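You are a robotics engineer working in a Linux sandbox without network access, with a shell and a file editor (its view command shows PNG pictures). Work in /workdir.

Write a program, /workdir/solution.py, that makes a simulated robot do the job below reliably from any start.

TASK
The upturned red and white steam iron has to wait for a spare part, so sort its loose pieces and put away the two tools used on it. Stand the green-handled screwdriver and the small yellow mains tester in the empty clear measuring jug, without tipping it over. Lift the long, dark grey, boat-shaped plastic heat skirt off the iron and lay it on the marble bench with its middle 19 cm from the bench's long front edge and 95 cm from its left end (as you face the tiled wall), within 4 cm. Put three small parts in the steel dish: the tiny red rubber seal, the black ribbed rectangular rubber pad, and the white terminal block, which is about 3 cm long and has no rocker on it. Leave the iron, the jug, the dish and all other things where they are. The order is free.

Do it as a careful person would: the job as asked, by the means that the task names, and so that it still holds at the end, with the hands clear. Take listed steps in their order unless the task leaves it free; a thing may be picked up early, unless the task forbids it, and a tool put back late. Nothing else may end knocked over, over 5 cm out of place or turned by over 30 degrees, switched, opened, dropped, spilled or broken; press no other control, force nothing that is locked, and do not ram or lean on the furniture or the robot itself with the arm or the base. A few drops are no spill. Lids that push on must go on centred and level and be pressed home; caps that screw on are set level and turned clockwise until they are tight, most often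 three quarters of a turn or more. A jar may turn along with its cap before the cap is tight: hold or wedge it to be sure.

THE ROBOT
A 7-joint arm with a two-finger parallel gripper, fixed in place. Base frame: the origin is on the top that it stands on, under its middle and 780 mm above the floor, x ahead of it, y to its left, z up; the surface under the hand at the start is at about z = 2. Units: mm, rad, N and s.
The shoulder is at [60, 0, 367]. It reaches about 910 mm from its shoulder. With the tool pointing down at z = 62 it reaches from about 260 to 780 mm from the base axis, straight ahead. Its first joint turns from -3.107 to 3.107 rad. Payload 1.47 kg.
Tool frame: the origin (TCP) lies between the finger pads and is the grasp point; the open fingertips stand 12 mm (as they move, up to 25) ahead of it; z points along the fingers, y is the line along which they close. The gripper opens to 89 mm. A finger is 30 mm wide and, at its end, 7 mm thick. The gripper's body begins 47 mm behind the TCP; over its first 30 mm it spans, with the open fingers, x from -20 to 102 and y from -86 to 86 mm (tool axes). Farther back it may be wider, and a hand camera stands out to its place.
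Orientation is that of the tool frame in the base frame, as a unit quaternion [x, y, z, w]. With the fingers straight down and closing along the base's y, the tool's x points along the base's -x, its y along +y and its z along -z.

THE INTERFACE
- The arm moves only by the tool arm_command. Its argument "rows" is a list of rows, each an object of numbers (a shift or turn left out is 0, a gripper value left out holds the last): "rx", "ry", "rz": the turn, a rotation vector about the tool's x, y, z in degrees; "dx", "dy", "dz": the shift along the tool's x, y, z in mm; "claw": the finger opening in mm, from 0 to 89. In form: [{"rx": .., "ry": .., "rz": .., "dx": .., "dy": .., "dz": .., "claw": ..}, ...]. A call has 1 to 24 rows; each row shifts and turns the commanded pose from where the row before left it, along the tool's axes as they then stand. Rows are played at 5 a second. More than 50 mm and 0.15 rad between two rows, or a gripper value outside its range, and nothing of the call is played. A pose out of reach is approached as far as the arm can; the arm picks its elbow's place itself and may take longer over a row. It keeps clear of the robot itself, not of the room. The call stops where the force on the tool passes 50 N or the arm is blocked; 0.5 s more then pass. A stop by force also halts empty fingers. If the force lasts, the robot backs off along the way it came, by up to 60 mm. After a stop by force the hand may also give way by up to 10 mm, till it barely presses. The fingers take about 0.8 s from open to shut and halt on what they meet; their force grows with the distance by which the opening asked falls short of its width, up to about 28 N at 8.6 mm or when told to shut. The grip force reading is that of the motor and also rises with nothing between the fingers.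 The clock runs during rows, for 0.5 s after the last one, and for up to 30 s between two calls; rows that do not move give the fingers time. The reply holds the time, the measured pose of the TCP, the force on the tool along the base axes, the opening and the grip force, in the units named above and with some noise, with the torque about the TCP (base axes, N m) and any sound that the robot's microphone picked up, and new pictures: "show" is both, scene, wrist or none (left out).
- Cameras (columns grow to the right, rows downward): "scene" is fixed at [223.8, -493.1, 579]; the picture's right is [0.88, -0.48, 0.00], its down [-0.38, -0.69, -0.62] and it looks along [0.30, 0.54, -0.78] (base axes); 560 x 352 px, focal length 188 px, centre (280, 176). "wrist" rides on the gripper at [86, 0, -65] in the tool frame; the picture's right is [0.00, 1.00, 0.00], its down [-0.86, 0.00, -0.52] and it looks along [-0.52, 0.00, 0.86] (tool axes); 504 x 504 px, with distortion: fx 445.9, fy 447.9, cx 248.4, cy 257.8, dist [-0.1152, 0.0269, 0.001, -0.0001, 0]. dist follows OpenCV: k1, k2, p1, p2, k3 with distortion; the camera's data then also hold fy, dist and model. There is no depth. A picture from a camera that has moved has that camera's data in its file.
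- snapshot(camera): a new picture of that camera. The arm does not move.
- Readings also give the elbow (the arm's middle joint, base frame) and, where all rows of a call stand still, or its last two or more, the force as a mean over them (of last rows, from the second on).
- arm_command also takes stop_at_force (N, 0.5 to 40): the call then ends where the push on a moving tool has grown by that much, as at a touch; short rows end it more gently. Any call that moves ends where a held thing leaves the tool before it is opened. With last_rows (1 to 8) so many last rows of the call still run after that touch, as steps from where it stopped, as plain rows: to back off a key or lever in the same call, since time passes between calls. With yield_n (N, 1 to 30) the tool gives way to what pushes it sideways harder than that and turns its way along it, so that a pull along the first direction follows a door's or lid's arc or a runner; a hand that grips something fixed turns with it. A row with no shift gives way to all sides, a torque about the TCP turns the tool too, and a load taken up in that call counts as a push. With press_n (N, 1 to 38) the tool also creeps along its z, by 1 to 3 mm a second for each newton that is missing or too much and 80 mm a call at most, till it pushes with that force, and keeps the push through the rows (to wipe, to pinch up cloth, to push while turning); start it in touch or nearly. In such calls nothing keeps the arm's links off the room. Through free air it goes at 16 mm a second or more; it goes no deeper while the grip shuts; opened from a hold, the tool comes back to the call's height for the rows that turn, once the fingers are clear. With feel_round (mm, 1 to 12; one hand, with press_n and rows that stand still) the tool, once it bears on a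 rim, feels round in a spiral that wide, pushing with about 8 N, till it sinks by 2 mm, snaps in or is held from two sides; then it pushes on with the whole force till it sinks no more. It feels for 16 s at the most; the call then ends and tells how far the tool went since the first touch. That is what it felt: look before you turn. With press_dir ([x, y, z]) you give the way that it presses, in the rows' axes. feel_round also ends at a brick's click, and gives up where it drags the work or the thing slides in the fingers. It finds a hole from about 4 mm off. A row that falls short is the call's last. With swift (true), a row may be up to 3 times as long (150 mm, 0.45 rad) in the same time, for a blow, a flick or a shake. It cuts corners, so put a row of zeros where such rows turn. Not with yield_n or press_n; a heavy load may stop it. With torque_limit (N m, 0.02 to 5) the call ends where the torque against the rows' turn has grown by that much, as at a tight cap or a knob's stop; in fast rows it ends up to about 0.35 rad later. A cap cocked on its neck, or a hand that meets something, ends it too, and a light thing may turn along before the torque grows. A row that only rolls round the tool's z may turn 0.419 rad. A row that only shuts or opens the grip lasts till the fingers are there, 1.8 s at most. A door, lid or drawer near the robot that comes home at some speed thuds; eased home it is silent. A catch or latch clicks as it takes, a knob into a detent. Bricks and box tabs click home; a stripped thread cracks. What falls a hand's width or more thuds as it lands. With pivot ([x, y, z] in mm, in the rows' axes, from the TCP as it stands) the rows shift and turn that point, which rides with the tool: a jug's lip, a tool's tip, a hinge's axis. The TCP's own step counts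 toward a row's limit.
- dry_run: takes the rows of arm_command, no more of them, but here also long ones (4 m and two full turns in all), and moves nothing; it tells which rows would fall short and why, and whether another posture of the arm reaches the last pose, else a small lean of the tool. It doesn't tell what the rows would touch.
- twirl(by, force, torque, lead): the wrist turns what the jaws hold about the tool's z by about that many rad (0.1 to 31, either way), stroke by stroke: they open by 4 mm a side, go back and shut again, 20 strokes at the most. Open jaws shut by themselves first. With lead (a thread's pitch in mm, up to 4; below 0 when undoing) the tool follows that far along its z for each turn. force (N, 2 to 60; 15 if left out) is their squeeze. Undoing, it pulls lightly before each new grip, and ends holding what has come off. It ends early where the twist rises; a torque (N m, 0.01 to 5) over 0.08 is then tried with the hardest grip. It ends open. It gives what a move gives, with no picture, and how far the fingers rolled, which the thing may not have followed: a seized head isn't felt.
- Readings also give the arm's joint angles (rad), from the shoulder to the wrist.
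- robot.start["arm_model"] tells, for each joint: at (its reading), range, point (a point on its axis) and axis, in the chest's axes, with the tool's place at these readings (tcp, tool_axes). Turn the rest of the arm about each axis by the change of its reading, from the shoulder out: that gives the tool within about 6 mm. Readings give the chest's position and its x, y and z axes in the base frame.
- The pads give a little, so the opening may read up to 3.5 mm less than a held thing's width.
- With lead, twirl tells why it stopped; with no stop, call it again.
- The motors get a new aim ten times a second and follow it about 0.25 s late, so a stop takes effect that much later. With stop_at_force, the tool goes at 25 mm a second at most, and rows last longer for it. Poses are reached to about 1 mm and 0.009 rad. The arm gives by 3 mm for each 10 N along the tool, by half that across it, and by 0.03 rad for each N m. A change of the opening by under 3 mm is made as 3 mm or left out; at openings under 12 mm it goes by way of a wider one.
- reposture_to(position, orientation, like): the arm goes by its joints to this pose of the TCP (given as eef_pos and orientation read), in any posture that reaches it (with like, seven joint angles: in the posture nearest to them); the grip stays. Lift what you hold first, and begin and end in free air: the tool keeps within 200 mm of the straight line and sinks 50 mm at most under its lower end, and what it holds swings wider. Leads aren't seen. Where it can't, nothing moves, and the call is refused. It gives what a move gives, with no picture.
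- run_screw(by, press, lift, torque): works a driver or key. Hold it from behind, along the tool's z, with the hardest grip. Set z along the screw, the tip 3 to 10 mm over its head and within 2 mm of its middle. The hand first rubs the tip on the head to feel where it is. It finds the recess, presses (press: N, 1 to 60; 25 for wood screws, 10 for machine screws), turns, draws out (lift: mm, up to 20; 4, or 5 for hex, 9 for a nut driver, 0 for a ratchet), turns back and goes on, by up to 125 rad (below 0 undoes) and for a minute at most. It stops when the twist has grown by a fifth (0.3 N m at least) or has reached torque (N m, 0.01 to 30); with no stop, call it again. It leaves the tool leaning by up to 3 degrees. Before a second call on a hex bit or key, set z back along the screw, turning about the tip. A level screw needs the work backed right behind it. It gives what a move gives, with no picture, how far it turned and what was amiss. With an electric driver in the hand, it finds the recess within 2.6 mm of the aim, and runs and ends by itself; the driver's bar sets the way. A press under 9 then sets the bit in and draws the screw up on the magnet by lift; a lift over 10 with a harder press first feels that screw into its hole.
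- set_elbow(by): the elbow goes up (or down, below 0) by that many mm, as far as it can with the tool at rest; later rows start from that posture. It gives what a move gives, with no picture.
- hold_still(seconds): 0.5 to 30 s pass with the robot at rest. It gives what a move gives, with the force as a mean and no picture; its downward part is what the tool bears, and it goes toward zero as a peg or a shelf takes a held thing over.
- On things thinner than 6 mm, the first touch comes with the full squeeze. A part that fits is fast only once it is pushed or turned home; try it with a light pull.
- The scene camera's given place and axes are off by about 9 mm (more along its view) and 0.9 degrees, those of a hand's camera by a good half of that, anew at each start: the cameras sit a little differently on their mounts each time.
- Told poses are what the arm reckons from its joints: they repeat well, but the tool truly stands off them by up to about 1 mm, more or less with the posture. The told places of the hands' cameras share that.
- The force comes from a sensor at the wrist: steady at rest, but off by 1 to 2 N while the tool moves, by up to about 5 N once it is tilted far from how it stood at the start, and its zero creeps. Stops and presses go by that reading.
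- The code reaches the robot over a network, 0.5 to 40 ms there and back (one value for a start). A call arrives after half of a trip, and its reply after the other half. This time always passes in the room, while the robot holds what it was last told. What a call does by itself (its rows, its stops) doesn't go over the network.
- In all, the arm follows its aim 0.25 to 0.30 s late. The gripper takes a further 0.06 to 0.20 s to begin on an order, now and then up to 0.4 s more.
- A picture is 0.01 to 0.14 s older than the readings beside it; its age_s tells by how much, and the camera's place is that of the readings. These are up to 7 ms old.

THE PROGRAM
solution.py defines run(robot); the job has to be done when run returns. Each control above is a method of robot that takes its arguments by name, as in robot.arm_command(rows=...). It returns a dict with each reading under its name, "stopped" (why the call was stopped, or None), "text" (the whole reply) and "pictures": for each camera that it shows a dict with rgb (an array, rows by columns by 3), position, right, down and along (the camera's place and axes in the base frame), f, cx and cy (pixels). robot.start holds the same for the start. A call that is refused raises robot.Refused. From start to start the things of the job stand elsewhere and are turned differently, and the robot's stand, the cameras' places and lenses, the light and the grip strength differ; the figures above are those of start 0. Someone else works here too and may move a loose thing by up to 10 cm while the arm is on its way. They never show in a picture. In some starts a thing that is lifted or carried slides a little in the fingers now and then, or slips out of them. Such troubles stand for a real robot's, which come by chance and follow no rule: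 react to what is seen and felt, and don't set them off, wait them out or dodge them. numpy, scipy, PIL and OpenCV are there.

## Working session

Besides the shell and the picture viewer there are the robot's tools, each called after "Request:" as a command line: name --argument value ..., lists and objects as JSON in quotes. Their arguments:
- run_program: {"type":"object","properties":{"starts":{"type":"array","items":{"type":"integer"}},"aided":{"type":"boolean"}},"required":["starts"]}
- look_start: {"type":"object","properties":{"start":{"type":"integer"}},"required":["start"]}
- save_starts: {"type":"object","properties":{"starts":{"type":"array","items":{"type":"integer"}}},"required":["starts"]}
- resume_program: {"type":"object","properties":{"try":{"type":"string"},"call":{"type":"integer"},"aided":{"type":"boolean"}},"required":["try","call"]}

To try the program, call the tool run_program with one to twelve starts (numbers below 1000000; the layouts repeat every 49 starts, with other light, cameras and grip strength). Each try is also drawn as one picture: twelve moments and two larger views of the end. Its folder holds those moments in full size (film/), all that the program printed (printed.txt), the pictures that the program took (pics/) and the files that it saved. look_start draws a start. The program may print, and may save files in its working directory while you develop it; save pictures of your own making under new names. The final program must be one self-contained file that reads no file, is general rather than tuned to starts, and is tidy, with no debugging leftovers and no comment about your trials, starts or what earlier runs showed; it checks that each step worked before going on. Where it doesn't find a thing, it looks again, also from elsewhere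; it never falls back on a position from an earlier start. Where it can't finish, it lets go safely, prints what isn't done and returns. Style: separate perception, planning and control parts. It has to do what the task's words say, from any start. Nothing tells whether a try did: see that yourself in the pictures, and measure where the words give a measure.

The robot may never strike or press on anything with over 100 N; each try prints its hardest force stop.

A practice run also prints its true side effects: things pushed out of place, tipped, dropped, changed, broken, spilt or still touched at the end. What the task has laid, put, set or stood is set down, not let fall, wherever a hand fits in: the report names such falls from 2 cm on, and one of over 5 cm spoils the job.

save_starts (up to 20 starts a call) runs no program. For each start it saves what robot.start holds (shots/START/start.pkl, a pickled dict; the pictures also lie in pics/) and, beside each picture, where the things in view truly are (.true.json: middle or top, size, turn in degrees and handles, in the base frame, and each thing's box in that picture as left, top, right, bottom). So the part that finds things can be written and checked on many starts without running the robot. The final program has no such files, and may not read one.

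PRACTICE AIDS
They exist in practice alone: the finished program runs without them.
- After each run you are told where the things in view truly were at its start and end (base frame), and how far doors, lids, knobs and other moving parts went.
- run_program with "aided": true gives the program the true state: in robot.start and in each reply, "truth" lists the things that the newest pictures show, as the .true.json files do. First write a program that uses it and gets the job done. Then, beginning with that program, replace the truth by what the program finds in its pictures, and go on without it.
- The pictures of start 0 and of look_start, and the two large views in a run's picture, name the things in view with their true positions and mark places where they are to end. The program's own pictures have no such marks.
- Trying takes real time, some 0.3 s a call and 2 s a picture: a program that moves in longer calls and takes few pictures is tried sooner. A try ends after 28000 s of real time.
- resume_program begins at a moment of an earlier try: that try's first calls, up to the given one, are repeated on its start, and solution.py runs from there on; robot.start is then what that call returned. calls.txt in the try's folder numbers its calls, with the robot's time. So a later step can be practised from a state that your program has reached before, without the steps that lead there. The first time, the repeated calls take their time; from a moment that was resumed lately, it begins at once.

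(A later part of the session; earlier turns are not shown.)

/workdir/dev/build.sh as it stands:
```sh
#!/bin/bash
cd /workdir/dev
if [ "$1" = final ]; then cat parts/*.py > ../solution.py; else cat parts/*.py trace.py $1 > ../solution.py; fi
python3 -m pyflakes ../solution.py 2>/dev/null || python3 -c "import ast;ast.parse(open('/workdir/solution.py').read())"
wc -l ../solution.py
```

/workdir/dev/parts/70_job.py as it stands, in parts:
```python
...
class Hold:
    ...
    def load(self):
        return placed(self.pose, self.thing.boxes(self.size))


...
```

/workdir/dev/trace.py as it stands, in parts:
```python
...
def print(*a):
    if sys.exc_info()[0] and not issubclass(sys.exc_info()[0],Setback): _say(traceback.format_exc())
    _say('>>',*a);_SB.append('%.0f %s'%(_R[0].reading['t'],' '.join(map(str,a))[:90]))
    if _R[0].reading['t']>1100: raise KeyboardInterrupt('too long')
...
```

```bash
cd /workdir/dev; ./build.sh; cat > chk.py <<'EOF'
import pickle,sys,glob,numpy as np,re
for d in sorted(glob.glob('/workdir/runs/%s_*'%sys.argv[1])):
    try: L=pickle.load(open(d+'/log.pkl','rb'))['log']
    except Exception as e: print(d,e);continue
    T={}
    for e in L: T.update(e['truth'])
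    if not T: continue
    c=lambda n:np.array(T[n]['centre'])
    D=c('steel parts dish');J=c('measuring jug')
    o=['%s r%.0f z%.0f'%(k,np.hypot(*(c(n)-D)[:2]),c(n)[2]) for k,n in (('pad','black ribbed rubber pad'),('blk','terminal block'),('seal','red steam seal'))]
    o+=['%s z%.0f t%d'%(k,c(n)[2],180-T[n]['tilt']) for k,n in (('test','yellow mains tester'),('drv','green screwdriver'))]
    t=open(d+'/trace.txt').read()
    print(d[14:],*o,'| slid %d off %d ref %d noview %d stop %d'%(t.count('slid True'),t.count('off posture'),t.count('!! refused'),t.count('no view'),t.count('!! stop')),'EXC'*('Traceback' in t),sep='  ')
EOF
python3 chk.py 021
```

```text
2230 ../solution.py
021_start58  pad r15 z22  blk r46 z25  seal r31 z20  test z70 t13  drv z105 t31  | slid 1 off 1 ref 0 noview 0 stop 0  
021_start65  pad r19 z22  blk r33 z22  seal r33 z20  test z70 t15  drv z105 t31  | slid 0 off 3 ref 0 noview 0 stop 0  
021_start66  pad r21 z22  blk r36 z22  seal r19 z20  test z70 t15  drv z105 t31  | slid 4 off 1 ref 0 noview 0 stop 1  
021_start81  pad r22 z22  blk r30 z22  seal r31 z20  test z70 t15  drv z105 t31  | slid 1 off 1 ref 0 noview 0 stop 0  
021_start86  pad r25 z22  blk r36 z22  seal r30 z20  test z70 t14  drv z105 t31  | slid 1 off 0 ref 0 noview 0 stop 0  
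```

Request:
run_program --starts '[115,106,109,119,121,122,112,136]' --aided true

```text
start 115: the program ran to its end; ended at 395 s after 253 calls; force stops 0; side effects: none; picture: runs/022_start115/film.png
truly, at the start (base frame, mm): green screwdriver middle [363.0, 90.0, 17.0], turned 45.0 degrees; measuring jug middle [579.0, -331.0, 75.0], turned -45.0 degrees; yellow mains tester middle [463.0, -209.0, 9.0], turned -45.0 degrees; iron heat skirt middle [648.0, 175.0, 161.0], turned 102.0 degrees; bench front strip top [323.0, -313.0, 0.0], turned -45.0 degrees; red steam seal middle [516.0, -61.0, 6.0], turned -168.0 degrees; steel parts dish middle [382.0, -56.0, 23.0], turned -45.0 degrees; black ribbed rubber pad middle [533.0, -449.0, 6.0], turned 6.0 degrees; terminal block middle [602.0, -87.0, 8.0], turned 6.0 degrees; skirt's neutral contact middle [647.0, 83.0, 153.0], slid to -0.0 (shut 0.0, open 2.0); skirt's live contact middle [686.0, 92.0, 153.0], slid to -0.0 (shut 0.0, open 2.0); small screw middle [494.0, 135.0, 29.0], turned 165.0 degrees; iron heel cover middle [555.0, 70.0, 34.0], turned -67.0 degrees; bit case lid middle [480.0, 197.0, 39.0], turned to -0.0 degrees (shut 0.0, open 165.0); screwdriver bit case middle [472.0, 201.0, 30.0], turned -18.0 degrees; black cord clamp middle [542.0, 165.0, 29.0], turned -4.0 degrees
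truly, at the end (base frame, mm): green screwdriver middle [568.0, -334.0, 105.0], turned -178.0 degrees; measuring jug middle [579.0, -331.0, 75.0], turned -45.0 degrees; yellow mains tester middle [540.0, -335.0, 70.0], turned 120.0 degrees; iron heat skirt middle [294.0, -200.0, 13.0], turned 129.0 degrees; bench front strip top [323.0, -313.0, 0.0], turned -45.0 degrees; steel parts dish middle [382.0, -56.0, 23.0], turned -45.0 degrees; black ribbed rubber pad middle [404.0, -58.0, 22.0], turned 90.0 degrees; terminal block middle [365.0, -72.0, 22.0], turned -90.0 degrees; black rag middle [778.0, -246.0, 19.0], its own corners [[652.0, -140.0, 5.0], [821.0, -416.0, 5.0], [905.0, -331.0, 5.0], [750.0, -72.0, 29.0]], 56% lying open; iron soleplate middle [599.0, -15.0, 35.0], turned -168.0 degrees; small screw middle [780.0, -106.0, 29.0], turned -95.0 degrees
truly, parts that move: skirt's neutral contact slides from 0 (shut) to 2 (open) mm: -0 at the start, -0 to -0 on the way, -0 at the end; skirt's live contact slides from 0 (shut) to 2 (open) mm: -0 at the start, -0 to -0 on the way, -0 at the end; bit case lid turns from 0 (shut) to 165 (open) degrees: -0 at the start, -0 to -0 on the way, -0 at the end; large fibre router back antenna turns from 18 (shut) to 95 (open) degrees: 17.7 at the start, 17.7 to 17.7 on the way, 17.7 at the end; round modem antenna turns from 85 (shut) to 95 (open) degrees: 85.1 at the start, 85.1 to 85.1 on the way, 85.1 at the end; steel terminal screw turns from 0 (shut) to 1080 (open) degrees: 0 at the start, 0 to 0 on the way, 0 at the end; large fibre router power button slides from 0 (shut) to 2 (open) mm: -0 at the start, -0 to -0 on the way, -0 at the end; large fibre router front antenna turns from 4 (shut) to 95 (open) degrees: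 4.4 at the start, 4.4 to 4.4 on the way, 4.4 at the end
395 All is put away. cpu 84

start 106: the program ran to its end; ended at 388 s after 251 calls; force stops 0; side effects: none; picture: runs/022_start106/film.png
truly, at the start (base frame, mm): green screwdriver middle [363.0, 90.0, 17.0], turned 45.0 degrees; measuring jug middle [579.0, -331.0, 75.0], turned -45.0 degrees; yellow mains tester middle [463.0, -209.0, 9.0], turned -45.0 degrees; iron heat skirt middle [648.0, 175.0, 161.0], turned 102.0 degrees; bench front strip top [323.0, -313.0, 0.0], turned -45.0 degrees; red steam seal middle [602.0, -102.0, 6.0], turned 162.0 degrees; steel parts dish middle [329.0, -42.0, 23.0], turned 51.0 degrees; black ribbed rubber pad middle [204.0, -351.0, 6.0], turned -44.0 degrees; terminal block middle [576.0, -131.0, 8.0], turned -16.0 degrees
truly, at the end (base frame, mm): green screwdriver middle [579.0, -312.0, 105.0], turned -57.0 degrees; measuring jug middle [579.0, -331.0, 75.0], turned -45.0 degrees; yellow mains tester middle [568.0, -354.0, 70.0], turned 179.0 degrees; iron heat skirt middle [287.0, -203.0, 13.0], turned 135.0 degrees; bench front strip top [323.0, -313.0, 0.0], turned -45.0 degrees; steel parts dish middle [329.0, -42.0, 23.0], turned 51.0 degrees; black ribbed rubber pad middle [352.0, -43.0, 22.0], turned 90.0 degrees; terminal block middle [306.0, -20.0, 22.0], turned 0.0 degrees; black rag middle [778.0, -246.0, 19.0], its own corners [[652.0, -140.0, 5.0], [821.0, -416.0, 5.0], [905.0, -331.0, 5.0], [750.0, -72.0, 29.0]], 56% lying open; iron soleplate middle [599.0, -15.0, 35.0], turned -168.0 degrees; small screw middle [780.0, -106.0, 29.0], turned -95.0 degrees
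truly, parts that move: skirt's neutral contact slides from 0 (shut) to 2 (open) mm: -0 at the start, -0 to -0 on the way, -0 at the end; skirt's live contact slides from 0 (shut) to 2 (open) mm: -0 at the start, -0 to -0 on the way, -0 at the end; bit case lid turns from 0 (shut) to 165 (open) degrees: -0 at the start, -0 to -0 on the way, -0 at the end; large fibre router back antenna turns from 18 (shut) to 95 (open) degrees: 17.7 at the start, 17.7 to 17.7 on the way, 17.7 at the end; round modem antenna turns from 85 (shut) to 95 (open) degrees: 85.1 at the start, 85.1 to 85.1 on the way, 85.1 at the end; steel terminal screw turns from 0 (shut) to 1080 (open) degrees: 0 at the start, 0 to 0 on the way, 0 at the end; top right small parts cabinet drawer slides from 0 (shut) to 125 (open) mm: 0 at the start, 0 to 0 on the way, 0 at the end; large fibre router power button slides from 0 (shut) to 2 (open) mm: -0 at the start, -0 to -0 on the way, -0 at the end
388 All is put away. cpu 87

start 109: the program ran to its end; ended at 343 s after 228 calls; force stops 0; side effects: none; picture: runs/022_start109/film.png
truly, at the start (base frame, mm): green screwdriver middle [393.0, 70.0, 17.0], turned 90.0 degrees; measuring jug middle [843.0, -75.0, 75.0], turned 0.0 degrees; yellow mains tester middle [675.0, -71.0, 9.0], turned 0.0 degrees; iron heat skirt middle [534.0, 332.0, 161.0], turned 147.0 degrees; bench front strip top [650.0, -243.0, 0.0], turned 0.0 degrees; red steam seal middle [694.0, 97.0, 6.0], turned -177.0 degrees; steel parts dish middle [485.0, -50.0, 23.0], turned -9.0 degrees; black ribbed rubber pad middle [831.0, -229.0, 6.0], turned -138.0 degrees; terminal block middle [625.0, 25.0, 8.0], turned 123.0 degrees
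truly, at the end (base frame, mm): green screwdriver middle [841.0, -69.0, 105.0], turned -57.0 degrees; measuring jug middle [843.0, -75.0, 75.0], turned 0.0 degrees; yellow mains tester middle [857.0, -87.0, 69.0], turned -120.0 degrees; iron heat skirt middle [550.0, -193.0, 13.0], turned 180.0 degrees; bench front strip top [650.0, -243.0, 0.0], turned 0.0 degrees; steel parts dish middle [485.0, -50.0, 23.0], turned -9.0 degrees; black ribbed rubber pad middle [503.0, -38.0, 22.0], turned -64.0 degrees; terminal block middle [457.0, -38.0, 21.0], turned 30.0 degrees; skirt's live contact middle [640.0, -174.0, 5.0], slid to -0.0 (shut 0.0, open 2.0); black rag middle [925.0, 126.0, 19.0], its own corners [[760.0, 112.0, 5.0], [1075.0, 36.0, 5.0], [1074.0, 156.0, 5.0], [782.0, 229.0, 29.0]], 56% lying open; iron soleplate middle [635.0, 163.0, 35.0], turned -123.0 degrees; steel terminal screw middle [693.0, 217.0, 43.0], turned to 0.0 degrees (shut 0.0, open 1080.0); small screw middle [827.0, 226.0, 29.0], turned -50.0 degrees
truly, parts that move: skirt's neutral contact slides from 0 (shut) to 2 (open) mm: -0 at the start, -0 to -0 on the way, -0 at the end; skirt's live contact slides from 0 (shut) to 2 (open) mm: -0 at the start, -0 to -0 on the way, -0 at the end; round modem antenna turns from 85 (shut) to 95 (open) degrees: 85.1 at the start, 85.1 to 85.1 on the way, 85.1 at the end; large fibre router back antenna turns from 18 (shut) to 95 (open) degrees: 17.7 at the start, 17.7 to 17.7 on the way, 17.7 at the end; bit case lid turns from 0 (shut) to 165 (open) degrees: -0 at the start, -0 to -0 on the way, -0 at the end; pliers handle turns from 0 (shut) to 32 (open) degrees: 0 at the start, 0 to 0 on the way, 0 at the end; steel terminal screw turns from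 0 (shut) to 1080 (open) degrees: 0 at the start, 0 to 0 on the way, 0 at the end; brass terminal screw turns from 0 (shut) to 1080 (open) degrees: 360 at the start, 360 to 360 on the way, 360 at the end
343 All is put away. cpu 61

start 119: the program ran to its end; ended at 339 s after 227 calls; force stops 0; side effects: none; picture: runs/022_start119/film.png
truly, at the start (base frame, mm): green screwdriver middle [443.0, 70.0, 17.0], turned 90.0 degrees; measuring jug middle [893.0, -75.0, 75.0], turned 0.0 degrees; yellow mains tester middle [725.0, -71.0, 9.0], turned 0.0 degrees; iron heat skirt middle [584.0, 332.0, 161.0], turned 147.0 degrees; bench front strip top [700.0, -243.0, 0.0], turned 0.0 degrees; red steam seal middle [591.0, 76.0, 6.0], turned 127.0 degrees; steel parts dish middle [560.0, -20.0, 23.0], turned 0.0 degrees; black ribbed rubber pad middle [842.0, -222.0, 6.0], turned -43.0 degrees; terminal block middle [792.0, 34.0, 8.0], turned 44.0 degrees
truly, at the end (base frame, mm): green screwdriver middle [886.0, -63.0, 105.0], turned -12.0 degrees; measuring jug middle [893.0, -75.0, 75.0], turned 0.0 degrees; yellow mains tester middle [906.0, -89.0, 69.0], turned -120.0 degrees; iron heat skirt middle [600.0, -185.0, 13.0], turned 173.0 degrees; bench front strip top [700.0, -243.0, 0.0], turned 0.0 degrees; steel parts dish middle [560.0, -20.0, 23.0], turned 0.0 degrees; black ribbed rubber pad middle [583.0, -20.0, 22.0], turned -91.0 degrees; terminal block middle [536.0, -1.0, 22.0], turned 180.0 degrees; skirt's live contact middle [691.0, -176.0, 5.0], slid to -0.0 (shut 0.0, open 2.0); black rag middle [975.0, 126.0, 19.0], its own corners [[810.0, 112.0, 5.0], [1125.0, 36.0, 5.0], [1124.0, 156.0, 5.0], [832.0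, 229.0, 29.0]], 56% lying open; iron soleplate middle [685.0, 163.0, 35.0], turned -123.0 degrees; small screw middle [877.0, 226.0, 29.0], turned -50.0 degrees
truly, parts that move: skirt's neutral contact slides from 0 (shut) to 2 (open) mm: -0 at the start, -0 to -0 on the way, -0 at the end; skirt's live contact slides from 0 (shut) to 2 (open) mm: -0 at the start, -0 to -0 on the way, -0 at the end; round modem antenna turns from 85 (shut) to 95 (open) degrees: 85.1 at the start, 85.1 to 85.1 on the way, 85.1 at the end; large fibre router back antenna turns from 18 (shut) to 95 (open) degrees: 17.7 at the start, 17.7 to 17.7 on the way, 17.7 at the end; bit case lid turns from 0 (shut) to 165 (open) degrees: -0 at the start, -0 to -0 on the way, -0 at the end; pliers handle turns from 0 (shut) to 32 (open) degrees: 0 at the start, 0 to 0 on the way, 0 at the end; steel terminal screw turns from 0 (shut) to 1080 (open) degrees: 0 at the start, 0 to 0 on the way, 0 at the end; large fibre router front antenna turns from 4 (shut) to 95 (open) degrees: 4.4 at the start, 4.4 to 4.4 on the way, 4.4 at the end
339 All is put away. cpu 62

start 121: the program ran to its end; ended at 448 s after 266 calls; force stops 0; side effects: none; picture: runs/022_start121/film.png
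truly, at the start (base frame, mm): green screwdriver middle [393.0, 70.0, 17.0], turned 90.0 degrees; measuring jug middle [843.0, -75.0, 75.0], turned 0.0 degrees; yellow mains tester middle [675.0, -71.0, 9.0], turned 0.0 degrees; iron heat skirt middle [534.0, 332.0, 161.0], turned 147.0 degrees; bench front strip top [650.0, -243.0, 0.0], turned 0.0 degrees; red steam seal middle [717.0, 50.0, 6.0], turned 50.0 degrees; steel parts dish middle [510.0, -20.0, 23.0], turned 0.0 degrees; black ribbed rubber pad middle [820.0, -301.0, 6.0], turned 96.0 degrees; terminal block middle [625.0, 50.0, 8.0], turned 60.0 degrees; skirt's neutral contact middle [599.0, 266.0, 153.0], slid to -0.0 (shut 0.0, open 2.0); bit case lid middle [400.0, 229.0, 39.0], turned to -0.0 degrees (shut 0.0, open 165.0); small screw middle [454.0, 194.0, 29.0], turned -150.0 degrees; size one star driver bit middle [351.0, 211.0, 33.0], turned 27.0 degrees; size two star driver bit middle [361.0, 216.0, 33.0], turned 27.0 degrees; size one cross driver bit middle [350.0, 223.0, 33.0], turned 27.0 degrees; size two cross driver bit middle [360.0, 228.0, 33.0], turned 27.0 degrees
truly, at the end (base frame, mm): green screwdriver middle [842.0, -80.0, 105.0], turned -123.0 degrees; measuring jug middle [843.0, -75.0, 75.0], turned 0.0 degrees; yellow mains tester middle [857.0, -60.0, 70.0], turned -59.0 degrees; iron heat skirt middle [553.0, -186.0, 13.0], turned 172.0 degrees; bench front strip top [650.0, -243.0, 0.0], turned 0.0 degrees; steel parts dish middle [510.0, -20.0, 23.0], turned 0.0 degrees; black ribbed rubber pad middle [825.0, -305.0, 6.0], turned 96.0 degrees; skirt's live contact middle [645.0, -179.0, 5.0], slid to -0.0 (shut 0.0, open 2.0); black rag middle [925.0, 126.0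, 19.0], its own corners [[760.0, 112.0, 5.0], [1075.0, 36.0, 5.0], [1074.0, 156.0, 5.0], [782.0, 229.0, 29.0]], 56% lying open; iron soleplate middle [635.0, 163.0, 35.0], turned -123.0 degrees
truly, parts that move: skirt's neutral contact slides from 0 (shut) to 2 (open) mm: -0 at the start, -0 to -0 on the way, -0 at the end; bit case lid turns from 0 (shut) to 165 (open) degrees: -0 at the start, -0 to -0 on the way, -0 at the end; skirt's live contact slides from 0 (shut) to 2 (open) mm: -0 at the start, -0 to -0 on the way, -0 at the end; round modem antenna turns from 85 (shut) to 95 (open) degrees: 85.1 at the start, 85.1 to 85.1 on the way, 85.1 at the end; large fibre router back antenna turns from 18 (shut) to 95 (open) degrees: 17.7 at the start, 17.7 to 17.7 on the way, 17.7 at the end; pliers handle turns from 0 (shut) to 32 (open) degrees: 0 at the start, 0 to 0 on the way, 0 at the end; steel terminal screw turns from 0 (shut) to 1080 (open) degrees: 0 at the start, 0 to 0 on the way, 0 at the end; fan motor shaft turns from 0 (shut) to 360 (open) degrees: -0 at the start, -0 to -0 on the way, -0 at the end
56 the fingers did not close on the black rubber pad, but to 74 mm | 72 the fingers did not close on the black rubber pad, but to 74 mm | 76 there is no clear way to take the black rubber pad | 85 there is no clear way to take the black rubber pad | 349 there is no clear way to take the black rubber pad | 360 there is no clear way to take the black rubber pad | ...13 | 427 there is no clear way to take the black rubber pad | 448 Not done: the black rubber pad is not seen in its place. cpu 155

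start 122: the program ran to its end; ended at 463 s after 264 calls; force stops 0; side effects: none; picture: runs/022_start122/film.png
truly, at the start (base frame, mm): green screwdriver middle [443.0, 70.0, 17.0], turned 90.0 degrees; measuring jug middle [893.0, -75.0, 75.0], turned 0.0 degrees; yellow mains tester middle [725.0, -71.0, 9.0], turned 0.0 degrees; iron heat skirt middle [584.0, 332.0, 161.0], turned 147.0 degrees; bench front strip top [700.0, -243.0, 0.0], turned 0.0 degrees; red steam seal middle [764.0, -9.0, 6.0], turned 66.0 degrees; steel parts dish middle [560.0, -20.0, 23.0], turned 0.0 degrees; black ribbed rubber pad middle [831.0, -264.0, 6.0], turned 93.0 degrees; terminal block middle [679.0, -35.0, 8.0], turned 158.0 degrees
truly, at the end (base frame, mm): green screwdriver middle [885.0, -63.0, 105.0], turned -12.0 degrees; measuring jug middle [893.0, -75.0, 75.0], turned 0.0 degrees; yellow mains tester middle [906.0, -89.0, 70.0], turned -121.0 degrees; iron heat skirt middle [600.0, -184.0, 13.0], turned 174.0 degrees; bench front strip top [700.0, -243.0, 0.0], turned 0.0 degrees; steel parts dish middle [560.0, -20.0, 23.0], turned 0.0 degrees; black ribbed rubber pad middle [890.0, -303.0, 6.0], turned 96.0 degrees; terminal block middle [584.0, -20.0, 22.0], turned 150.0 degrees; skirt's live contact middle [691.0, -174.0, 5.0], slid to -0.0 (shut 0.0, open 2.0); skirt's neutral contact middle [687.0, -214.0, 5.0], slid to -0.0 (shut 0.0, open 2.0); black rag middle [975.0, 126.0, 19.0], its own corners [[810.0, 112.0, 5.0], [1125.0, 36.0, 5.0], [1124.0, 156.0, 5.0], [832.0, 229.0, 29.0]], 56% lying open; iron soleplate middle [685.0, 163.0, 35.0], turned -123.0 degrees; small screw middle [877.0, 226.0, 29.0], turned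 -50.0 degrees
truly, parts that move: skirt's neutral contact slides from 0 (shut) to 2 (open) mm: -0 at the start, -0 to -0 on the way, -0 at the end; skirt's live contact slides from 0 (shut) to 2 (open) mm: -0 at the start, -0 to -0 on the way, -0 at the end; round modem antenna turns from 85 (shut) to 95 (open) degrees: 85.1 at the start, 85.1 to 85.1 on the way, 85.1 at the end; large fibre router back antenna turns from 18 (shut) to 95 (open) degrees: 17.7 at the start, 17.7 to 17.7 on the way, 17.7 at the end; bit case lid turns from 0 (shut) to 165 (open) degrees: -0 at the start, -0 to -0 on the way, -0 at the end; pliers handle turns from 0 (shut) to 32 (open) degrees: 0 at the start, 0 to 0 on the way, 0 at the end; large fibre router front antenna turns from 4 (shut) to 95 (open) degrees: 4.4 at the start, 4.4 to 4.4 on the way, 4.4 at the end; brass terminal screw turns from 0 (shut) to 1080 (open) degrees: 360 at the start, 360 to 360 on the way, 360 at the end
58 the fingers did not close on the black rubber pad, but to 74 mm | 76 the fingers did not close on the black rubber pad, but to 0 mm | 78 there is no clear way to take the black rubber pad | 87 there is no clear way to take the black rubber pad | 364 there is no clear way to take the black rubber pad | 373 there is no clear way to take the black rubber pad | ...13 | 444 there is no clear way to take the black rubber pad | 463 Not done: the black rubber pad is not seen in its place. cpu 151

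start 112: the program ran to its end; ended at 367 s after 256 calls; force stops 0; side effects: none; picture: runs/022_start112/film.png
truly, at the start (base frame, mm): green screwdriver middle [443.0, 70.0, 17.0], turned 90.0 degrees; measuring jug middle [893.0, -75.0, 75.0], turned 0.0 degrees; yellow mains tester middle [725.0, -71.0, 9.0], turned 0.0 degrees; iron heat skirt middle [584.0, 332.0, 161.0], turned 147.0 degrees; bench front strip top [700.0, -243.0, 0.0], turned 0.0 degrees; steel parts dish middle [560.0, -20.0, 23.0], turned 0.0 degrees; black ribbed rubber pad middle [547.0, -274.0, 6.0], turned 76.0 degrees; terminal block middle [762.0, 22.0, 8.0], turned 69.0 degrees
truly, at the end (base frame, mm): green screwdriver middle [892.0, -79.0, 105.0], turned -123.0 degrees; measuring jug middle [893.0, -75.0, 75.0], turned 0.0 degrees; yellow mains tester middle [882.0, -75.0, 52.0], turned -121.0 degrees; iron heat skirt middle [597.0, -187.0, 13.0], turned 173.0 degrees; bench front strip top [700.0, -243.0, 0.0], turned 0.0 degrees; red steam seal middle [539.0, -40.0, 20.0], turned 8.0 degrees; steel parts dish middle [560.0, -20.0, 23.0], turned 0.0 degrees; black ribbed rubber pad middle [584.0, -22.0, 22.0], turned 90.0 degrees; terminal block middle [537.0, 0.0, 22.0], turned 0.0 degrees; skirt's live contact middle [688.0, -179.0, 5.0], slid to -0.0 (shut 0.0, open 2.0)
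truly, parts that move: skirt's neutral contact slides from 0 (shut) to 2 (open) mm: -0 at the start, -0 to -0 on the way, -0 at the end; skirt's live contact slides from 0 (shut) to 2 (open) mm: -0 at the start, -0 to -0 on the way, -0 at the end; round modem antenna turns from 85 (shut) to 95 (open) degrees: 85.1 at the start, 85.1 to 85.1 on the way, 85.1 at the end; large fibre router back antenna turns from 18 (shut) to 95 (open) degrees: 17.7 at the start, 17.7 to 17.7 on the way, 17.7 at the end; bit case lid turns from 0 (shut) to 165 (open) degrees: -0 at the start, -0 to -0 on the way, -0 at the end; steel terminal screw turns from 0 (shut) to 1080 (open) degrees: 0 at the start, 0 to 0 on the way, 0 at the end; pliers handle turns from 0 (shut) to 32 (open) degrees: 0 at the start, 0 to 0 on the way, 0 at the end; brass terminal screw turns from 0 (shut) to 1080 (open) degrees: 360 at the start, 360 to 360 on the way, 360 at the end
56 the fingers did not close on the black rubber pad, but to 0 mm | 367 All is put away. cpu 60

start 136: the program ran to its end; ended at 419 s after 275 calls; force stops 0; side effects: none; picture: runs/022_start136/film.png
truly, at the start (base frame, mm): green screwdriver middle [363.0, 89.0, 17.0], turned 45.0 degrees; measuring jug middle [579.0, -331.0, 75.0], turned -45.0 degrees; yellow mains tester middle [463.0, -209.0, 9.0], turned -45.0 degrees; iron heat skirt middle [648.0, 175.0, 161.0], turned 102.0 degrees; bench front strip top [323.0, -313.0, 0.0], turned -45.0 degrees; steel parts dish middle [280.0, 21.0, 23.0], turned -42.0 degrees; black ribbed rubber pad middle [499.0, -452.0, 6.0], turned 111.0 degrees; terminal block middle [436.0, -40.0, 8.0], turned 43.0 degrees; skirt's neutral contact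 middle [647.0, 83.0, 153.0], slid to -0.0 (shut 0.0, open 2.0); large fibre router back antenna middle [597.0, 356.0, 90.0], turned to 17.7 degrees (shut 18.0, open 95.0); skirt's live contact middle [686.0, 92.0, 153.0], slid to -0.0 (shut 0.0, open 2.0); bit case lid middle [480.0, 197.0, 39.0], turned to -0.0 degrees (shut 0.0, open 165.0); screwdriver bit case middle [472.0, 201.0, 30.0], turned -18.0 degrees; steam iron housing middle [684.0, 166.0, 87.0], turned 111.0 degrees; skirt screw middle [538.0, 313.0, 30.0], turned -150.0 degrees; large fibre router middle [416.0, 411.0, 51.0], turned 5.0 degrees
truly, at the end (base frame, mm): green screwdriver middle [568.0, -334.0, 105.0], turned -178.0 degrees; measuring jug middle [579.0, -331.0, 75.0], turned -45.0 degrees; yellow mains tester middle [597.0, -304.0, 70.0], turned -58.0 degrees; iron heat skirt middle [295.0, -201.0, 13.0], turned 129.0 degrees; bench front strip top [323.0, -313.0, 0.0], turned -45.0 degrees; steel parts dish middle [280.0, 21.0, 23.0], turned -42.0 degrees; black ribbed rubber pad middle [296.0, 3.0, 22.0], turned 30.0 degrees; terminal block middle [286.0, 52.0, 22.0], turned -60.0 degrees; black rag middle [778.0, -247.0, 19.0], its own corners [[652.0, -140.0, 5.0], [821.0, -417.0, 5.0], [905.0, -331.0, 5.0], [750.0, -73.0, 29.0]], 56% lying open; iron soleplate middle [599.0, -16.0, 35.0], turned -168.0 degrees; small screw middle [780.0, -106.0, 29.0], turned -95.0 degrees
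truly, parts that move: skirt's neutral contact slides from 0 (shut) to 2 (open) mm: -0 at the start, -0 to -0 on the way, -0 at the end; large fibre router back antenna turns from 18 (shut) to 95 (open) degrees: 17.7 at the start, 17.7 to 17.7 on the way, 17.7 at the end; skirt's live contact slides from 0 (shut) to 2 (open) mm: -0 at the start, -0 to -0 on the way, -0 at the end; bit case lid turns from 0 (shut) to 165 (open) degrees: -0 at the start, -0 to -0 on the way, -0 at the end; round modem antenna turns from 85 (shut) to 95 (open) degrees: 85.1 at the start, 85.1 to 85.1 on the way, 85.1 at the end; steel terminal screw turns from 0 (shut) to 1080 (open) degrees: 0 at the start, 0 to 0 on the way, 0 at the end; top right small parts cabinet drawer slides from 0 (shut) to 125 (open) mm: 0 at the start, 0 to 0 on the way, 0 at the end; large fibre router power button slides from 0 (shut) to 2 (open) mm: -0 at the start, -0 to -0 on the way, -0 at the end
73 the fingers met something over the black rubber pad | 419 All is put away. cpu 87
```

```bash
cd /workdir/dev; ls; ls ../runs | tail -30; wc -l parts/*; cat build.sh; python chk.py 022
```

```text
build.sh
chk.py
e1.py
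e2.py
e3.py
e4.py
e5.py
e6.py
e7.py
e8.py
ed.py
explib.py
fake.py
harness.py
parts
stub.py
t10.py
t11.py
t12.py
t13.py
t14.py
t15.py
t16.py
t17.py
t18.py
t19.py
t2.py
t20.py
t21.py
t22.py
t23.py
t24.py
t3.py
t4.py
t5.py
t6.py
t7.py
t8.py
t9.py
t_cal.py
tr.sh
trace.py
util.py
013_start2
013_start5
014_start0
015_start0
016_start0
017_start1
017_start16
017_start2
017_start35
018_start1
018_start32
018_start35
018_start9
019_start32
019_start9
020_start32
020_start9
021_start58
021_start65
021_start66
021_start81
021_start86
022_start106
022_start109
022_start112
022_start115
022_start119
022_start121
022_start122
022_start136
    94 parts/00_head.py
   192 parts/05_models.py
   195 parts/10_camera.py
   151 parts/20_bench.py
   248 parts/30_things.py
   261 parts/35_scene.py
   157 parts/40_kinematics.py
   321 parts/50_plan.py
    80 parts/60_control.py
   452 parts/70_job.py
  2151 total
#!/bin/bash
cd /workdir/dev
if [ "$1" = final ]; then cat parts/*.py > ../solution.py; else cat parts/*.py trace.py $1 > ../solution.py; fi
python3 -m pyflakes ../solution.py 2>/dev/null || python3 -c "import ast;ast.parse(open('/workdir/solution.py').read())"
wc -l ../solution.py
022_start106  pad r23 z22  blk r32 z22  seal r29 z20  test z70 t14  drv z105 t31  | slid 0 off 1 ref 0 noview 0 stop 0  
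022_start109  pad r22 z22  blk r30 z21  seal r26 z19  test z69 t17  drv z105 t31  | slid 0 off 0 ref 1 noview 0 stop 0  
022_start112  pad r24 z22  blk r30 z22  seal r29 z20  test z52 t46  drv z105 t31  | slid 1 off 0 ref 0 noview 0 stop 0  
022_start115  pad r22 z22  blk r23 z22  seal r37 z20  test z70 t16  drv z105 t31  | slid 1 off 3 ref 0 noview 0 stop 0  
022_start119  pad r23 z22  blk r31 z22  seal r31 z20  test z69 t17  drv z105 t31  | slid 0 off 0 ref 0 noview 0 stop 0  
022_start121  pad r425 z6  blk r24 z21  seal r23 z19  test z70 t15  drv z105 t31  | slid 0 off 0 ref 0 noview 0 stop 0  
022_start122  pad r435 z6  blk r24 z22  seal r12 z20  test z70 t16  drv z105 t31  | slid 0 off 0 ref 0 noview 0 stop 0  
022_start136  pad r24 z22  blk r32 z22  seal r30 z20  test z70 t14  drv z105 t31  | slid 0 off 3 ref 1 noview 0 stop 0  
```

```bash
cd /workdir/dev; cat parts/50_plan.py
```

```text
# ======================================================================================
# Planning: views, grasps, set-downs and the routes between them
# ======================================================================================

TIP_CLEARANCE = -0.3     # the closed fingertips just brush the ground, for the deepest grip on flat things


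@dataclass
class Reach:
    """A straight move of the hand from `hover` to `pose`, and the posture at its start."""
    cost: float
    pose: Pose
    hover: Pose
    opening: float
    width: float = 0.0
    load: list = field(default_factory=list)
    away: Pose = None
    q: np.ndarray = None


def pinch_pose(centre, closing, tilt, ground, height, width, opening, roll=0.0):
    """The hand with its lowest fingertip corner at the ground and `centre` between the pads.

    A positive tilt points the fingers toward the camera's side, which raises the camera.
    """
    forward = np.cross(closing, -UP)
    R = frame_from(np.sin(tilt) * forward - np.cos(tilt) * UP, forward)
    sign, slant = (1.0 if tilt >= 0 else -1.0), max(abs(tilt), 1e-4)
    over = height - TIP_CLEARANCE
    far = min(over / np.tan(slant), FINGER_WIDTH / np.cos(slant) - over * np.tan(slant))
    corner = at_height(centre, ground + TIP_CLEARANCE) - sign * forward * (far - over * np.tan(slant)) / 2
    pose = Pose(corner - R @ [-sign * FINGER_WIDTH / 2, 0, fingertip_reach(width)], R)
    pivot, rolled = at_height(centre, ground + height / 2), turn(forward * roll)
    pose = Pose(pivot + rolled @ (pose.p - pivot), rolled @ R)
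    bottom = lowest(placed(pose, finger_boxes(width) + finger_boxes(opening)))
    return pose.shifted(UP * (ground + TIP_CLEARANCE - bottom))


def backed_off(pose, distance):
    return pose.shifted(-distance * pose.R[:, 2])


def grasp(cost, hand, opening, width, lift=55.0):
    return Reach(cost, hand, backed_off(hand, 80), opening, width, away=hand.shifted(lift * UP))


def part_grasps(part, pose, size):
    """Ways to pinch a small part that lies at the pose, each with how little it is liked."""
    length, width, height = size
    yaw, ground = bearing(pose.R[:, 0]), pose.p[2]
    # Cost, closing direction, the span between the fingers, and the part's extent across them.
    if part.round:
        lines = [(0.0, yaw + a * DEG, length, 0.0) for a in range(0, 180, 15)]
    else:
        lines = [(0.0, yaw + np.pi / 2, width, length), (0.6 if length < 50 else 3.0, yaw, length, width)]
        lines += [(1.5, yaw + np.pi / 2 + a * DEG, width + 7, length) for a in (-14, 14)]
    rolls = (0, -4, 4, -8, 8) if length > 50 else (0, -6, 6)
    tilts = range(-48, 49, 8) if height > 9 else range(-32, 33, 8)
    out = []
    for (cost, angle, span, extent), flip, tilt, roll, (tight, spare), slide in itertools.product(
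            lines, (0, np.pi), tilts, rolls, ((0.0, 22), (1.0, 12), (2.5, 7)), (0, -0.55, 0.55, -1, 1)):
        if span * abs(np.sin(roll * DEG)) > 0.45 * height or (slide and extent < 50 and abs(tilt) > height):
            continue
        opening = min(WIDE_OPEN, span + spare)
        centre = pose.p + slide * min(10 + extent / 5, 22) * heading(angle + np.pi / 2)
        hand = pinch_pose(centre, heading(angle + flip), tilt * DEG, ground, 0.85 * height, span, opening, roll * DEG)
        out.append(grasp(cost + tight + (tilt / 24) ** 2 + abs(roll) / 4 + 1.5 * abs(slide), hand, opening,
                         width if span == width + 7 else span))
    return out


def part_drags(part, pose, size, obstacles):
    """Ways to slide a cramped part into the open under the shut fingertips; it follows at about half their speed."""
    top, around = pose.p + size[2] * UP, obstacles.near(pose.p, 120)
    around = np.vstack([around[around[:, 2] < 50], top + 999])
    out = []
    for azimuth, beyond in itertools.product(np.arange(0, 360, 10) * DEG, (15, 11, 7, 3, 0)):
        way, stroke = heading(azimuth), min(2 * beyond + size[1], 36)
        room = min(np.hypot(*(around - top - share * stroke * way).T[:2]).min() - share * 8 for share in (0.3, 0.6))
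        for side in (1, -1):
            hand = Pose(top + (FINGER_WIDTH / 2 - beyond) * way + fingertip_reach(0) * UP, frame_from(-UP, side * way))
            out.append(Reach(max(0.0, 40 - room) / 3 + (15 - beyond) / 8, hand, backed_off(hand, 60), 0.0,
                             away=hand.shifted(stroke * way)))
    return out


def tool_grasps(tool, pose):
    """Ways to take a lying tool by its handle with the fingers slanted toward its tip."""
    along = unit(at_height(pose.R[:, 0], 0))
    ground, width = pose.p[2] - tool.radius, 2 * tool.radius
    out = []
    for (rank, lean), side, (tight, spare) in itertools.product(enumerate(tool.leans), (1, -1), ((0, 22), (1, 12))):
        hand = pinch_pose(pose([tool.grip_at, 0, 0]), side * np.cross(along, UP), side * max(lean, 0.1) * DEG,
                          ground, tool.radius, width, width + spare)
        out.append(grasp(0.4 * rank + tight, hand, width + spare, width))
    return out


def skirt_grasps(pose):
    """Ways to pinch the skirt's tall side wall, near the balance point."""
    out = []
    for (cost, x), flip, tilt, roll in itertools.product(
            ((0, -12.0), (0.6, -33.0), (1.2, 9.0)), (1, -1), (0, -8, 8), (0, -4, 4)):
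        wall = SKIRT_OUTLINE[SKIRT_OUTLINE[:, 1] < -20][::-1]
        before, here, after = np.interp([x - 12, x, x + 12], wall[:, 0], wall[:, 1])
        normal = unit([-(after - before) / 24, 1, 0])
        hand = pose * pinch_pose([x, here + 4.5], flip * normal, tilt * DEG, SKIRT_FLOOR + 1.3, 10, 6, 28, roll * DEG)
        out.append(grasp(cost + abs(tilt) / 6 + abs(roll) / 3, hand, 28.0, 5.0, lift=40.0))
    return out


def snag_risk(way, snags):
    """How much of the places where the fingertips met something before the fingers would pass through again."""
    risk = 0.0
    for points in snags:
        x, y, z = np.abs(way.pose.inverse()(points)).T
        risk += np.mean((x < FINGER_WIDTH / 2 + 2) & (np.abs(y - way.opening / 2 - 6) < 8) & (z < 60))
    return risk


def correction(thing, planned, seen):
    """The small move that takes a thing from where it was thought to lie to where it is seen."""
    if thing in PARTS:
        spin = 0.0 if thing.round else wrap(bearing(seen.R[:, 0]) - bearing(planned.R[:, 0]), np.pi)
        seen = Pose(seen.p, turn(UP * spin) @ planned.R)
    return seen * planned.inverse()


def dish_set_downs(part, held, width, dish, taken, size=None):
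    """Ways to set a held part on the dish's floor, off the `taken` points and with room left for the rest."""
    load, opening = placed(held, part.boxes(size)), min(WIDE_OPEN, width + 9)
    corners, half = box_points(part.boxes(size), 40), np.array(size or part.size)[:2] / 2
    spots = dish.p + np.vstack([ring(r, DISH_FLOOR_HEIGHT + 1, 10) for r in (12, 22, 30, 38)])
    room = DISH_FLOOR + 2 - np.hypot(*(spots - dish.p).T[:2])
    if len(taken):
        room = np.minimum(room, spatial.cKDTree(taken[:, :2]).query(spots[:, :2])[0])
    out = []
    for spot, yaw in itertools.product(spots[room >= min(half[1], room.max())], np.arange(0, 360, 30) * DEG):
        goal = upright(spot, yaw)
        if np.hypot(*(goal(corners) - dish.p).T[:2]).max() > DISH_FLOOR - 4:
            continue
        hand = goal * held.inverse()
        crowd = max(0.0, 7 - gap_to_points(placed(hand, finger_boxes(opening) + load), taken)) ** 2 / 10
        apart = np.linalg.norm(np.maximum(np.abs(goal.inverse()(spots)[:, :2]) - half, 0), axis=1)
        cramped = max(0.0, 32 - np.minimum(room, apart).max()) / 5 * (part is not PARTS[-1])
        out.append(Reach(crowd + cramped, hand, hand.shifted(UP * (DISH_HEIGHT - DISH_FLOOR_HEIGHT + 18)),
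                         opening, width, load))
    return out


# How a tool may stand in the jug: how little that is liked, its tip's place along and across the way it leans,
# and how far out its top is. Let go close to the wall, a tool stays as steep as it was stood.
STANCES = {SCREWDRIVER: ((0, -2, 0, 39), (0.3, -20, 0, 39), (0.5, -8, 20, 38), (0.5, -8, -20, 38)),
           TESTER: ((0, 14, 0, 45.5), (0.6, 8, 0, 44), (1.6, 12, 0, 40), (3, -2, 0, 28), (4, -12, 0, 8))}


def jug_set_downs(tool, held, jug, taken):
    """Ways to stand a held tool tip down on the jug's floor, leaning toward the wall that will carry it."""
    load = placed(held, tool.boxes())
    tall = tool.length > JUG_HEIGHT
    out = []
    for (cost, foot, aside, top), azimuth in itertools.product(STANCES[tool], np.arange(0, 360, 30) * DEG):
        way = heading(azimuth)
        tip = jug.p + foot * way + aside * np.cross(UP, way) + 4 * UP
        up = unit(jug.p + top * way + (4 + min(JUG_HEIGHT, tool.length)) * UP - tip)
        sweeps = (JUG_HEIGHT * up, JUG_HEIGHT * UP, -JUG_FLOOR * way)
        crowd = max(0.0, 14 - min(gap_to_segment(tip, tip + sweep, taken) for sweep in sweeps)) / 4
        toward_handle = max(0.0, way @ jug.R[:, 0]) if tall else 0.0
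        for spin in np.arange(0, 360, 20) * DEG:
            hand = Pose(tip + up * tool.length, np.roll(frame_from(-up, heading(spin)), 1, axis=1)) * held.inverse()
            off_lean = 1 - way @ unit(at_height(hand.R[:, 2], 0) + 1e-6)
            if hand.R[2, 2] < 0.1:
                out.append(Reach(cost + crowd + 0.5 * off_lean + 0.3 * toward_handle, hand,
                                 hand.shifted(UP * (JUG_HEIGHT + 20)), 2 * tool.radius + 11, 2 * tool.radius, load,
                                 hand.shifted(-45 * hand.R[:, 2] + 25 * UP)))
    return out


def skirt_set_downs(held, corner):
    """Ways to lay the held skirt along the bench with its middle on the asked place."""
    load = placed(held, SKIRT.boxes())
    out = []
    for back, flip, skew in itertools.product((4, 12, 22), (0, np.pi), (0, -6, 6)):
        goal = corner * upright((SKIRT_FROM_LEFT, SKIRT_FROM_FRONT - back, 0.5), flip + skew * DEG)
        hand = goal * held.inverse()
        reach_in = corner.inverse()(goal(SKIRT_OUTLINE))[:, 1].max() - SKIRT_FROM_FRONT
        out.append(Reach(back / 10 + max(0.0, reach_in - 60) / 4, hand, hand.shifted(60 * UP), 22.0, 5.0, load))
    return out


def camera_way(cost, eye, target, right):
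    hand = Pose(eye, frame_from(target - eye, right)) * HAND_CAMERA.inverse()
    return Reach(cost, hand, hand, WIDE_OPEN)


def close_views(target, distance, shoulder, sway):
    """Ways to aim the hand camera at the target from above, swayed to one side by that many degrees."""
    outward = unit(at_height(target - shoulder, 0))
    out = []
    for (cost, lean), roll in itertools.product(((0, 6), (0.3, 15), (0.5, -6), (1.2, 24), (1.5, -16), (2.5, 33), (4, 42)),
                                                range(-180, 180, 30)):
        along = unit(np.tan(lean * DEG) * outward + np.tan(sway * DEG) * np.cross(UP, outward) - UP)
        out.append(camera_way(cost + abs(roll) / 180, target - distance * along, target,
                              heading(bearing(outward) + (roll - 90) * DEG)))
    return out


# Bearing, radius, lean and roll of the survey's views. Those that may be near the wall come last,
# and the changing roll and lean let the camera's mount be worked out.
SURVEY_STOPS = ((20, 560, 2, 0), (-5, 560, 2, 15), (-30, 560, 2, -15), (-55, 560, 2, 0), (-80, 560, 2, 0),
                (-55, 510, -16, 35), (-20, 510, -16, -35), (15, 510, -16, 35), (50, 510, -16, -35),
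                (66, 560, 2, 0), (42, 560, 2, 20))


def wide_view(shoulder, azimuth, radius, lean, roll):
    """The hand camera high over the bench, at that bearing and radius from the shoulder."""
    eye = at_height(shoulder + radius * heading(azimuth * DEG), 580)
    along = np.tan(lean * DEG) * heading(azimuth * DEG) - UP
    return camera_way(0.0, eye, eye + along, heading((azimuth + roll - 90) * DEG))


def corner_views(edge, shoulder, distance, swing):
    """Ways to look from in front of the bench at its front edge, that far to the left of the robot."""
    target = edge([-distance, 50, 0])
    out = []
    for extra, radius, roll in itertools.product((0, 12, 24, 36), (430, 380), (0, -25, 25, -50, 50)):
        eye = at_height(shoulder + radius * heading(bearing(edge.R[:, 0]) - (swing - extra) * DEG), 560)
        right = heading(bearing(target - eye) + (roll - 90) * DEG)
        out.append(camera_way(extra / 12 + abs(roll) / 40, eye, target, right))
    return out


class Planner:
    """Picks among ways of reaching something, and finds a clear route there."""

    def __init__(self, kinematics):
        self.kinematics = kinematics

    @staticmethod
    def travel(a, b):
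        return float(np.abs(a - b) @ [0.5, 0.3, 0.3, 0.3, 0.35, 0.25, 0.2])

    def choose(self, ways, obstacles, q_now, need=3.0, wish=12.0, most=3):
        """The best few ways that the arm can follow with at least the needed clearance."""
        ways = sorted((w for w in ways if self.kinematics.may_reach(w.pose)), key=lambda w: w.cost)
        good = []
        while ways and not (len(good) >= most and ways[0].cost > good[0].cost - 0.8):
            batch = []
            while ways and len(batch) < 40:
                way = ways.pop(0)
                gap = self.hand_gap(way, obstacles, need, wish)
                if gap >= need:
                    batch.append(replace(way, cost=way.cost + 3 * (1 - gap / wish) ** 2))
            good = sorted(good + self._with_postures(batch, obstacles, q_now), key=lambda w: w.cost)
        return good[:most]

    @staticmethod
    def hand_gap(way, obstacles, need, wish=12.0):
        steps = int(np.linalg.norm(way.hover.p - way.pose.p) / 18) + 1
        gap = wish
        for share in np.linspace(0, 1, steps):
            gap = min(gap, obstacles.hand_gap(way.pose.toward(way.hover, share), way.opening, way.load, wish))
            if gap < need:
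                return gap
        for share in (0.4, 1.0) if way.away is not None else ():
            gap = min(gap, obstacles.hand_gap(way.pose.toward(way.away, share), way.opening, (), wish))
        return gap

    def _with_postures(self, ways, obstacles, q_now):
        kinematics = self.kinematics
        pairs = [(way, q) for way, found in zip(ways, kinematics.postures([w.pose for w in ways])) for q in found]
        if not pairs:
            return []
        hovering, arrived = kinematics.descend([way.hover for way, _ in pairs], [q for _, q in pairs])
        out = []
        for (way, q), above, good in zip(pairs, hovering, arrived):
            if good and np.abs(above - q).max() < 1.0 and min(
                    obstacles.arm_gap(kinematics, q), obstacles.arm_gap(kinematics, above)) > 5:
                strain = max(kinematics.strain(q), kinematics.strain(above))
                out.append(replace(way, q=above, cost=way.cost + strain + 0.5 * self.travel(q_now, above)))
        return out

    def route(self, start, goal, obstacles, opening, load, margin):
        """Postures from start to goal between which the arm may go by its joints, or None."""
        def gap(q):
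            pose = self.kinematics.pose(q)
            floor = lowest(placed(pose, finger_boxes(opening) + list(load)))
            hand, arm = obstacles.hand_gap(pose, opening, load, margin), obstacles.arm_gap(self.kinematics, q)
            return pose.p, min(hand, arm + 8, floor)

        def roomy(q):
            """Clear by the margin, or by less only on the way out of or into a tight end."""
            p, room = gap(q)
            return room >= min([margin] + [own - 2 + 0.1 * np.linalg.norm(p - end) for end, own in ends])

        def clear(a, b):
            if (id(a), id(b)) not in verdicts:
                shares = np.linspace(0, 1, int(np.abs(a - b).max() / 0.05) + 2)
                verdicts[id(a), id(b)] = all(roomy(a + (b - a) * s) for s in sorted(shares, key=lambda s: abs(s - 0.5)))
            return verdicts[id(a), id(b)]

        ends, verdicts = [gap(start), gap(goal)], {}
        firsts, lasts = [start] + self._raised(start), [goal] + self._raised(goal)
        for i, j in sorted(itertools.product(range(len(firsts)), range(len(lasts))), key=lambda ij: (max(ij), sum(ij))):
            stops = [start] + [firsts[i]] * (i > 0) + [lasts[j]] * (j > 0) + [goal]
            if all(clear(a, b) for a, b in zip(stops, stops[1:])):
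                return stops
        return None

    def _raised(self, q):
        """The posture with the hand ever higher, and at last drawn in over the arm's own middle reach."""
        pose = self.kinematics.pose(q)
        outward = unit(at_height(pose.p - self.kinematics.shoulder, 0))
        middle = np.sign(480 - flat_distance(pose.p, self.kinematics.shoulder)) * outward
        poses = [pose.shifted(rise * (UP + 0.2 * middle)) for rise in (35, 80, 140, 220)]
        raised, arrived = self.kinematics.descend(poses, q)
        high = np.array([q[0] + q[2], -0.1, 0, 1.7, 0, 1.3, np.clip(q[6] + q[4], self.kinematics.low[6],
                                                                      self.kinematics.high[6])])
        return list(raised[arrived]) + [high]
```

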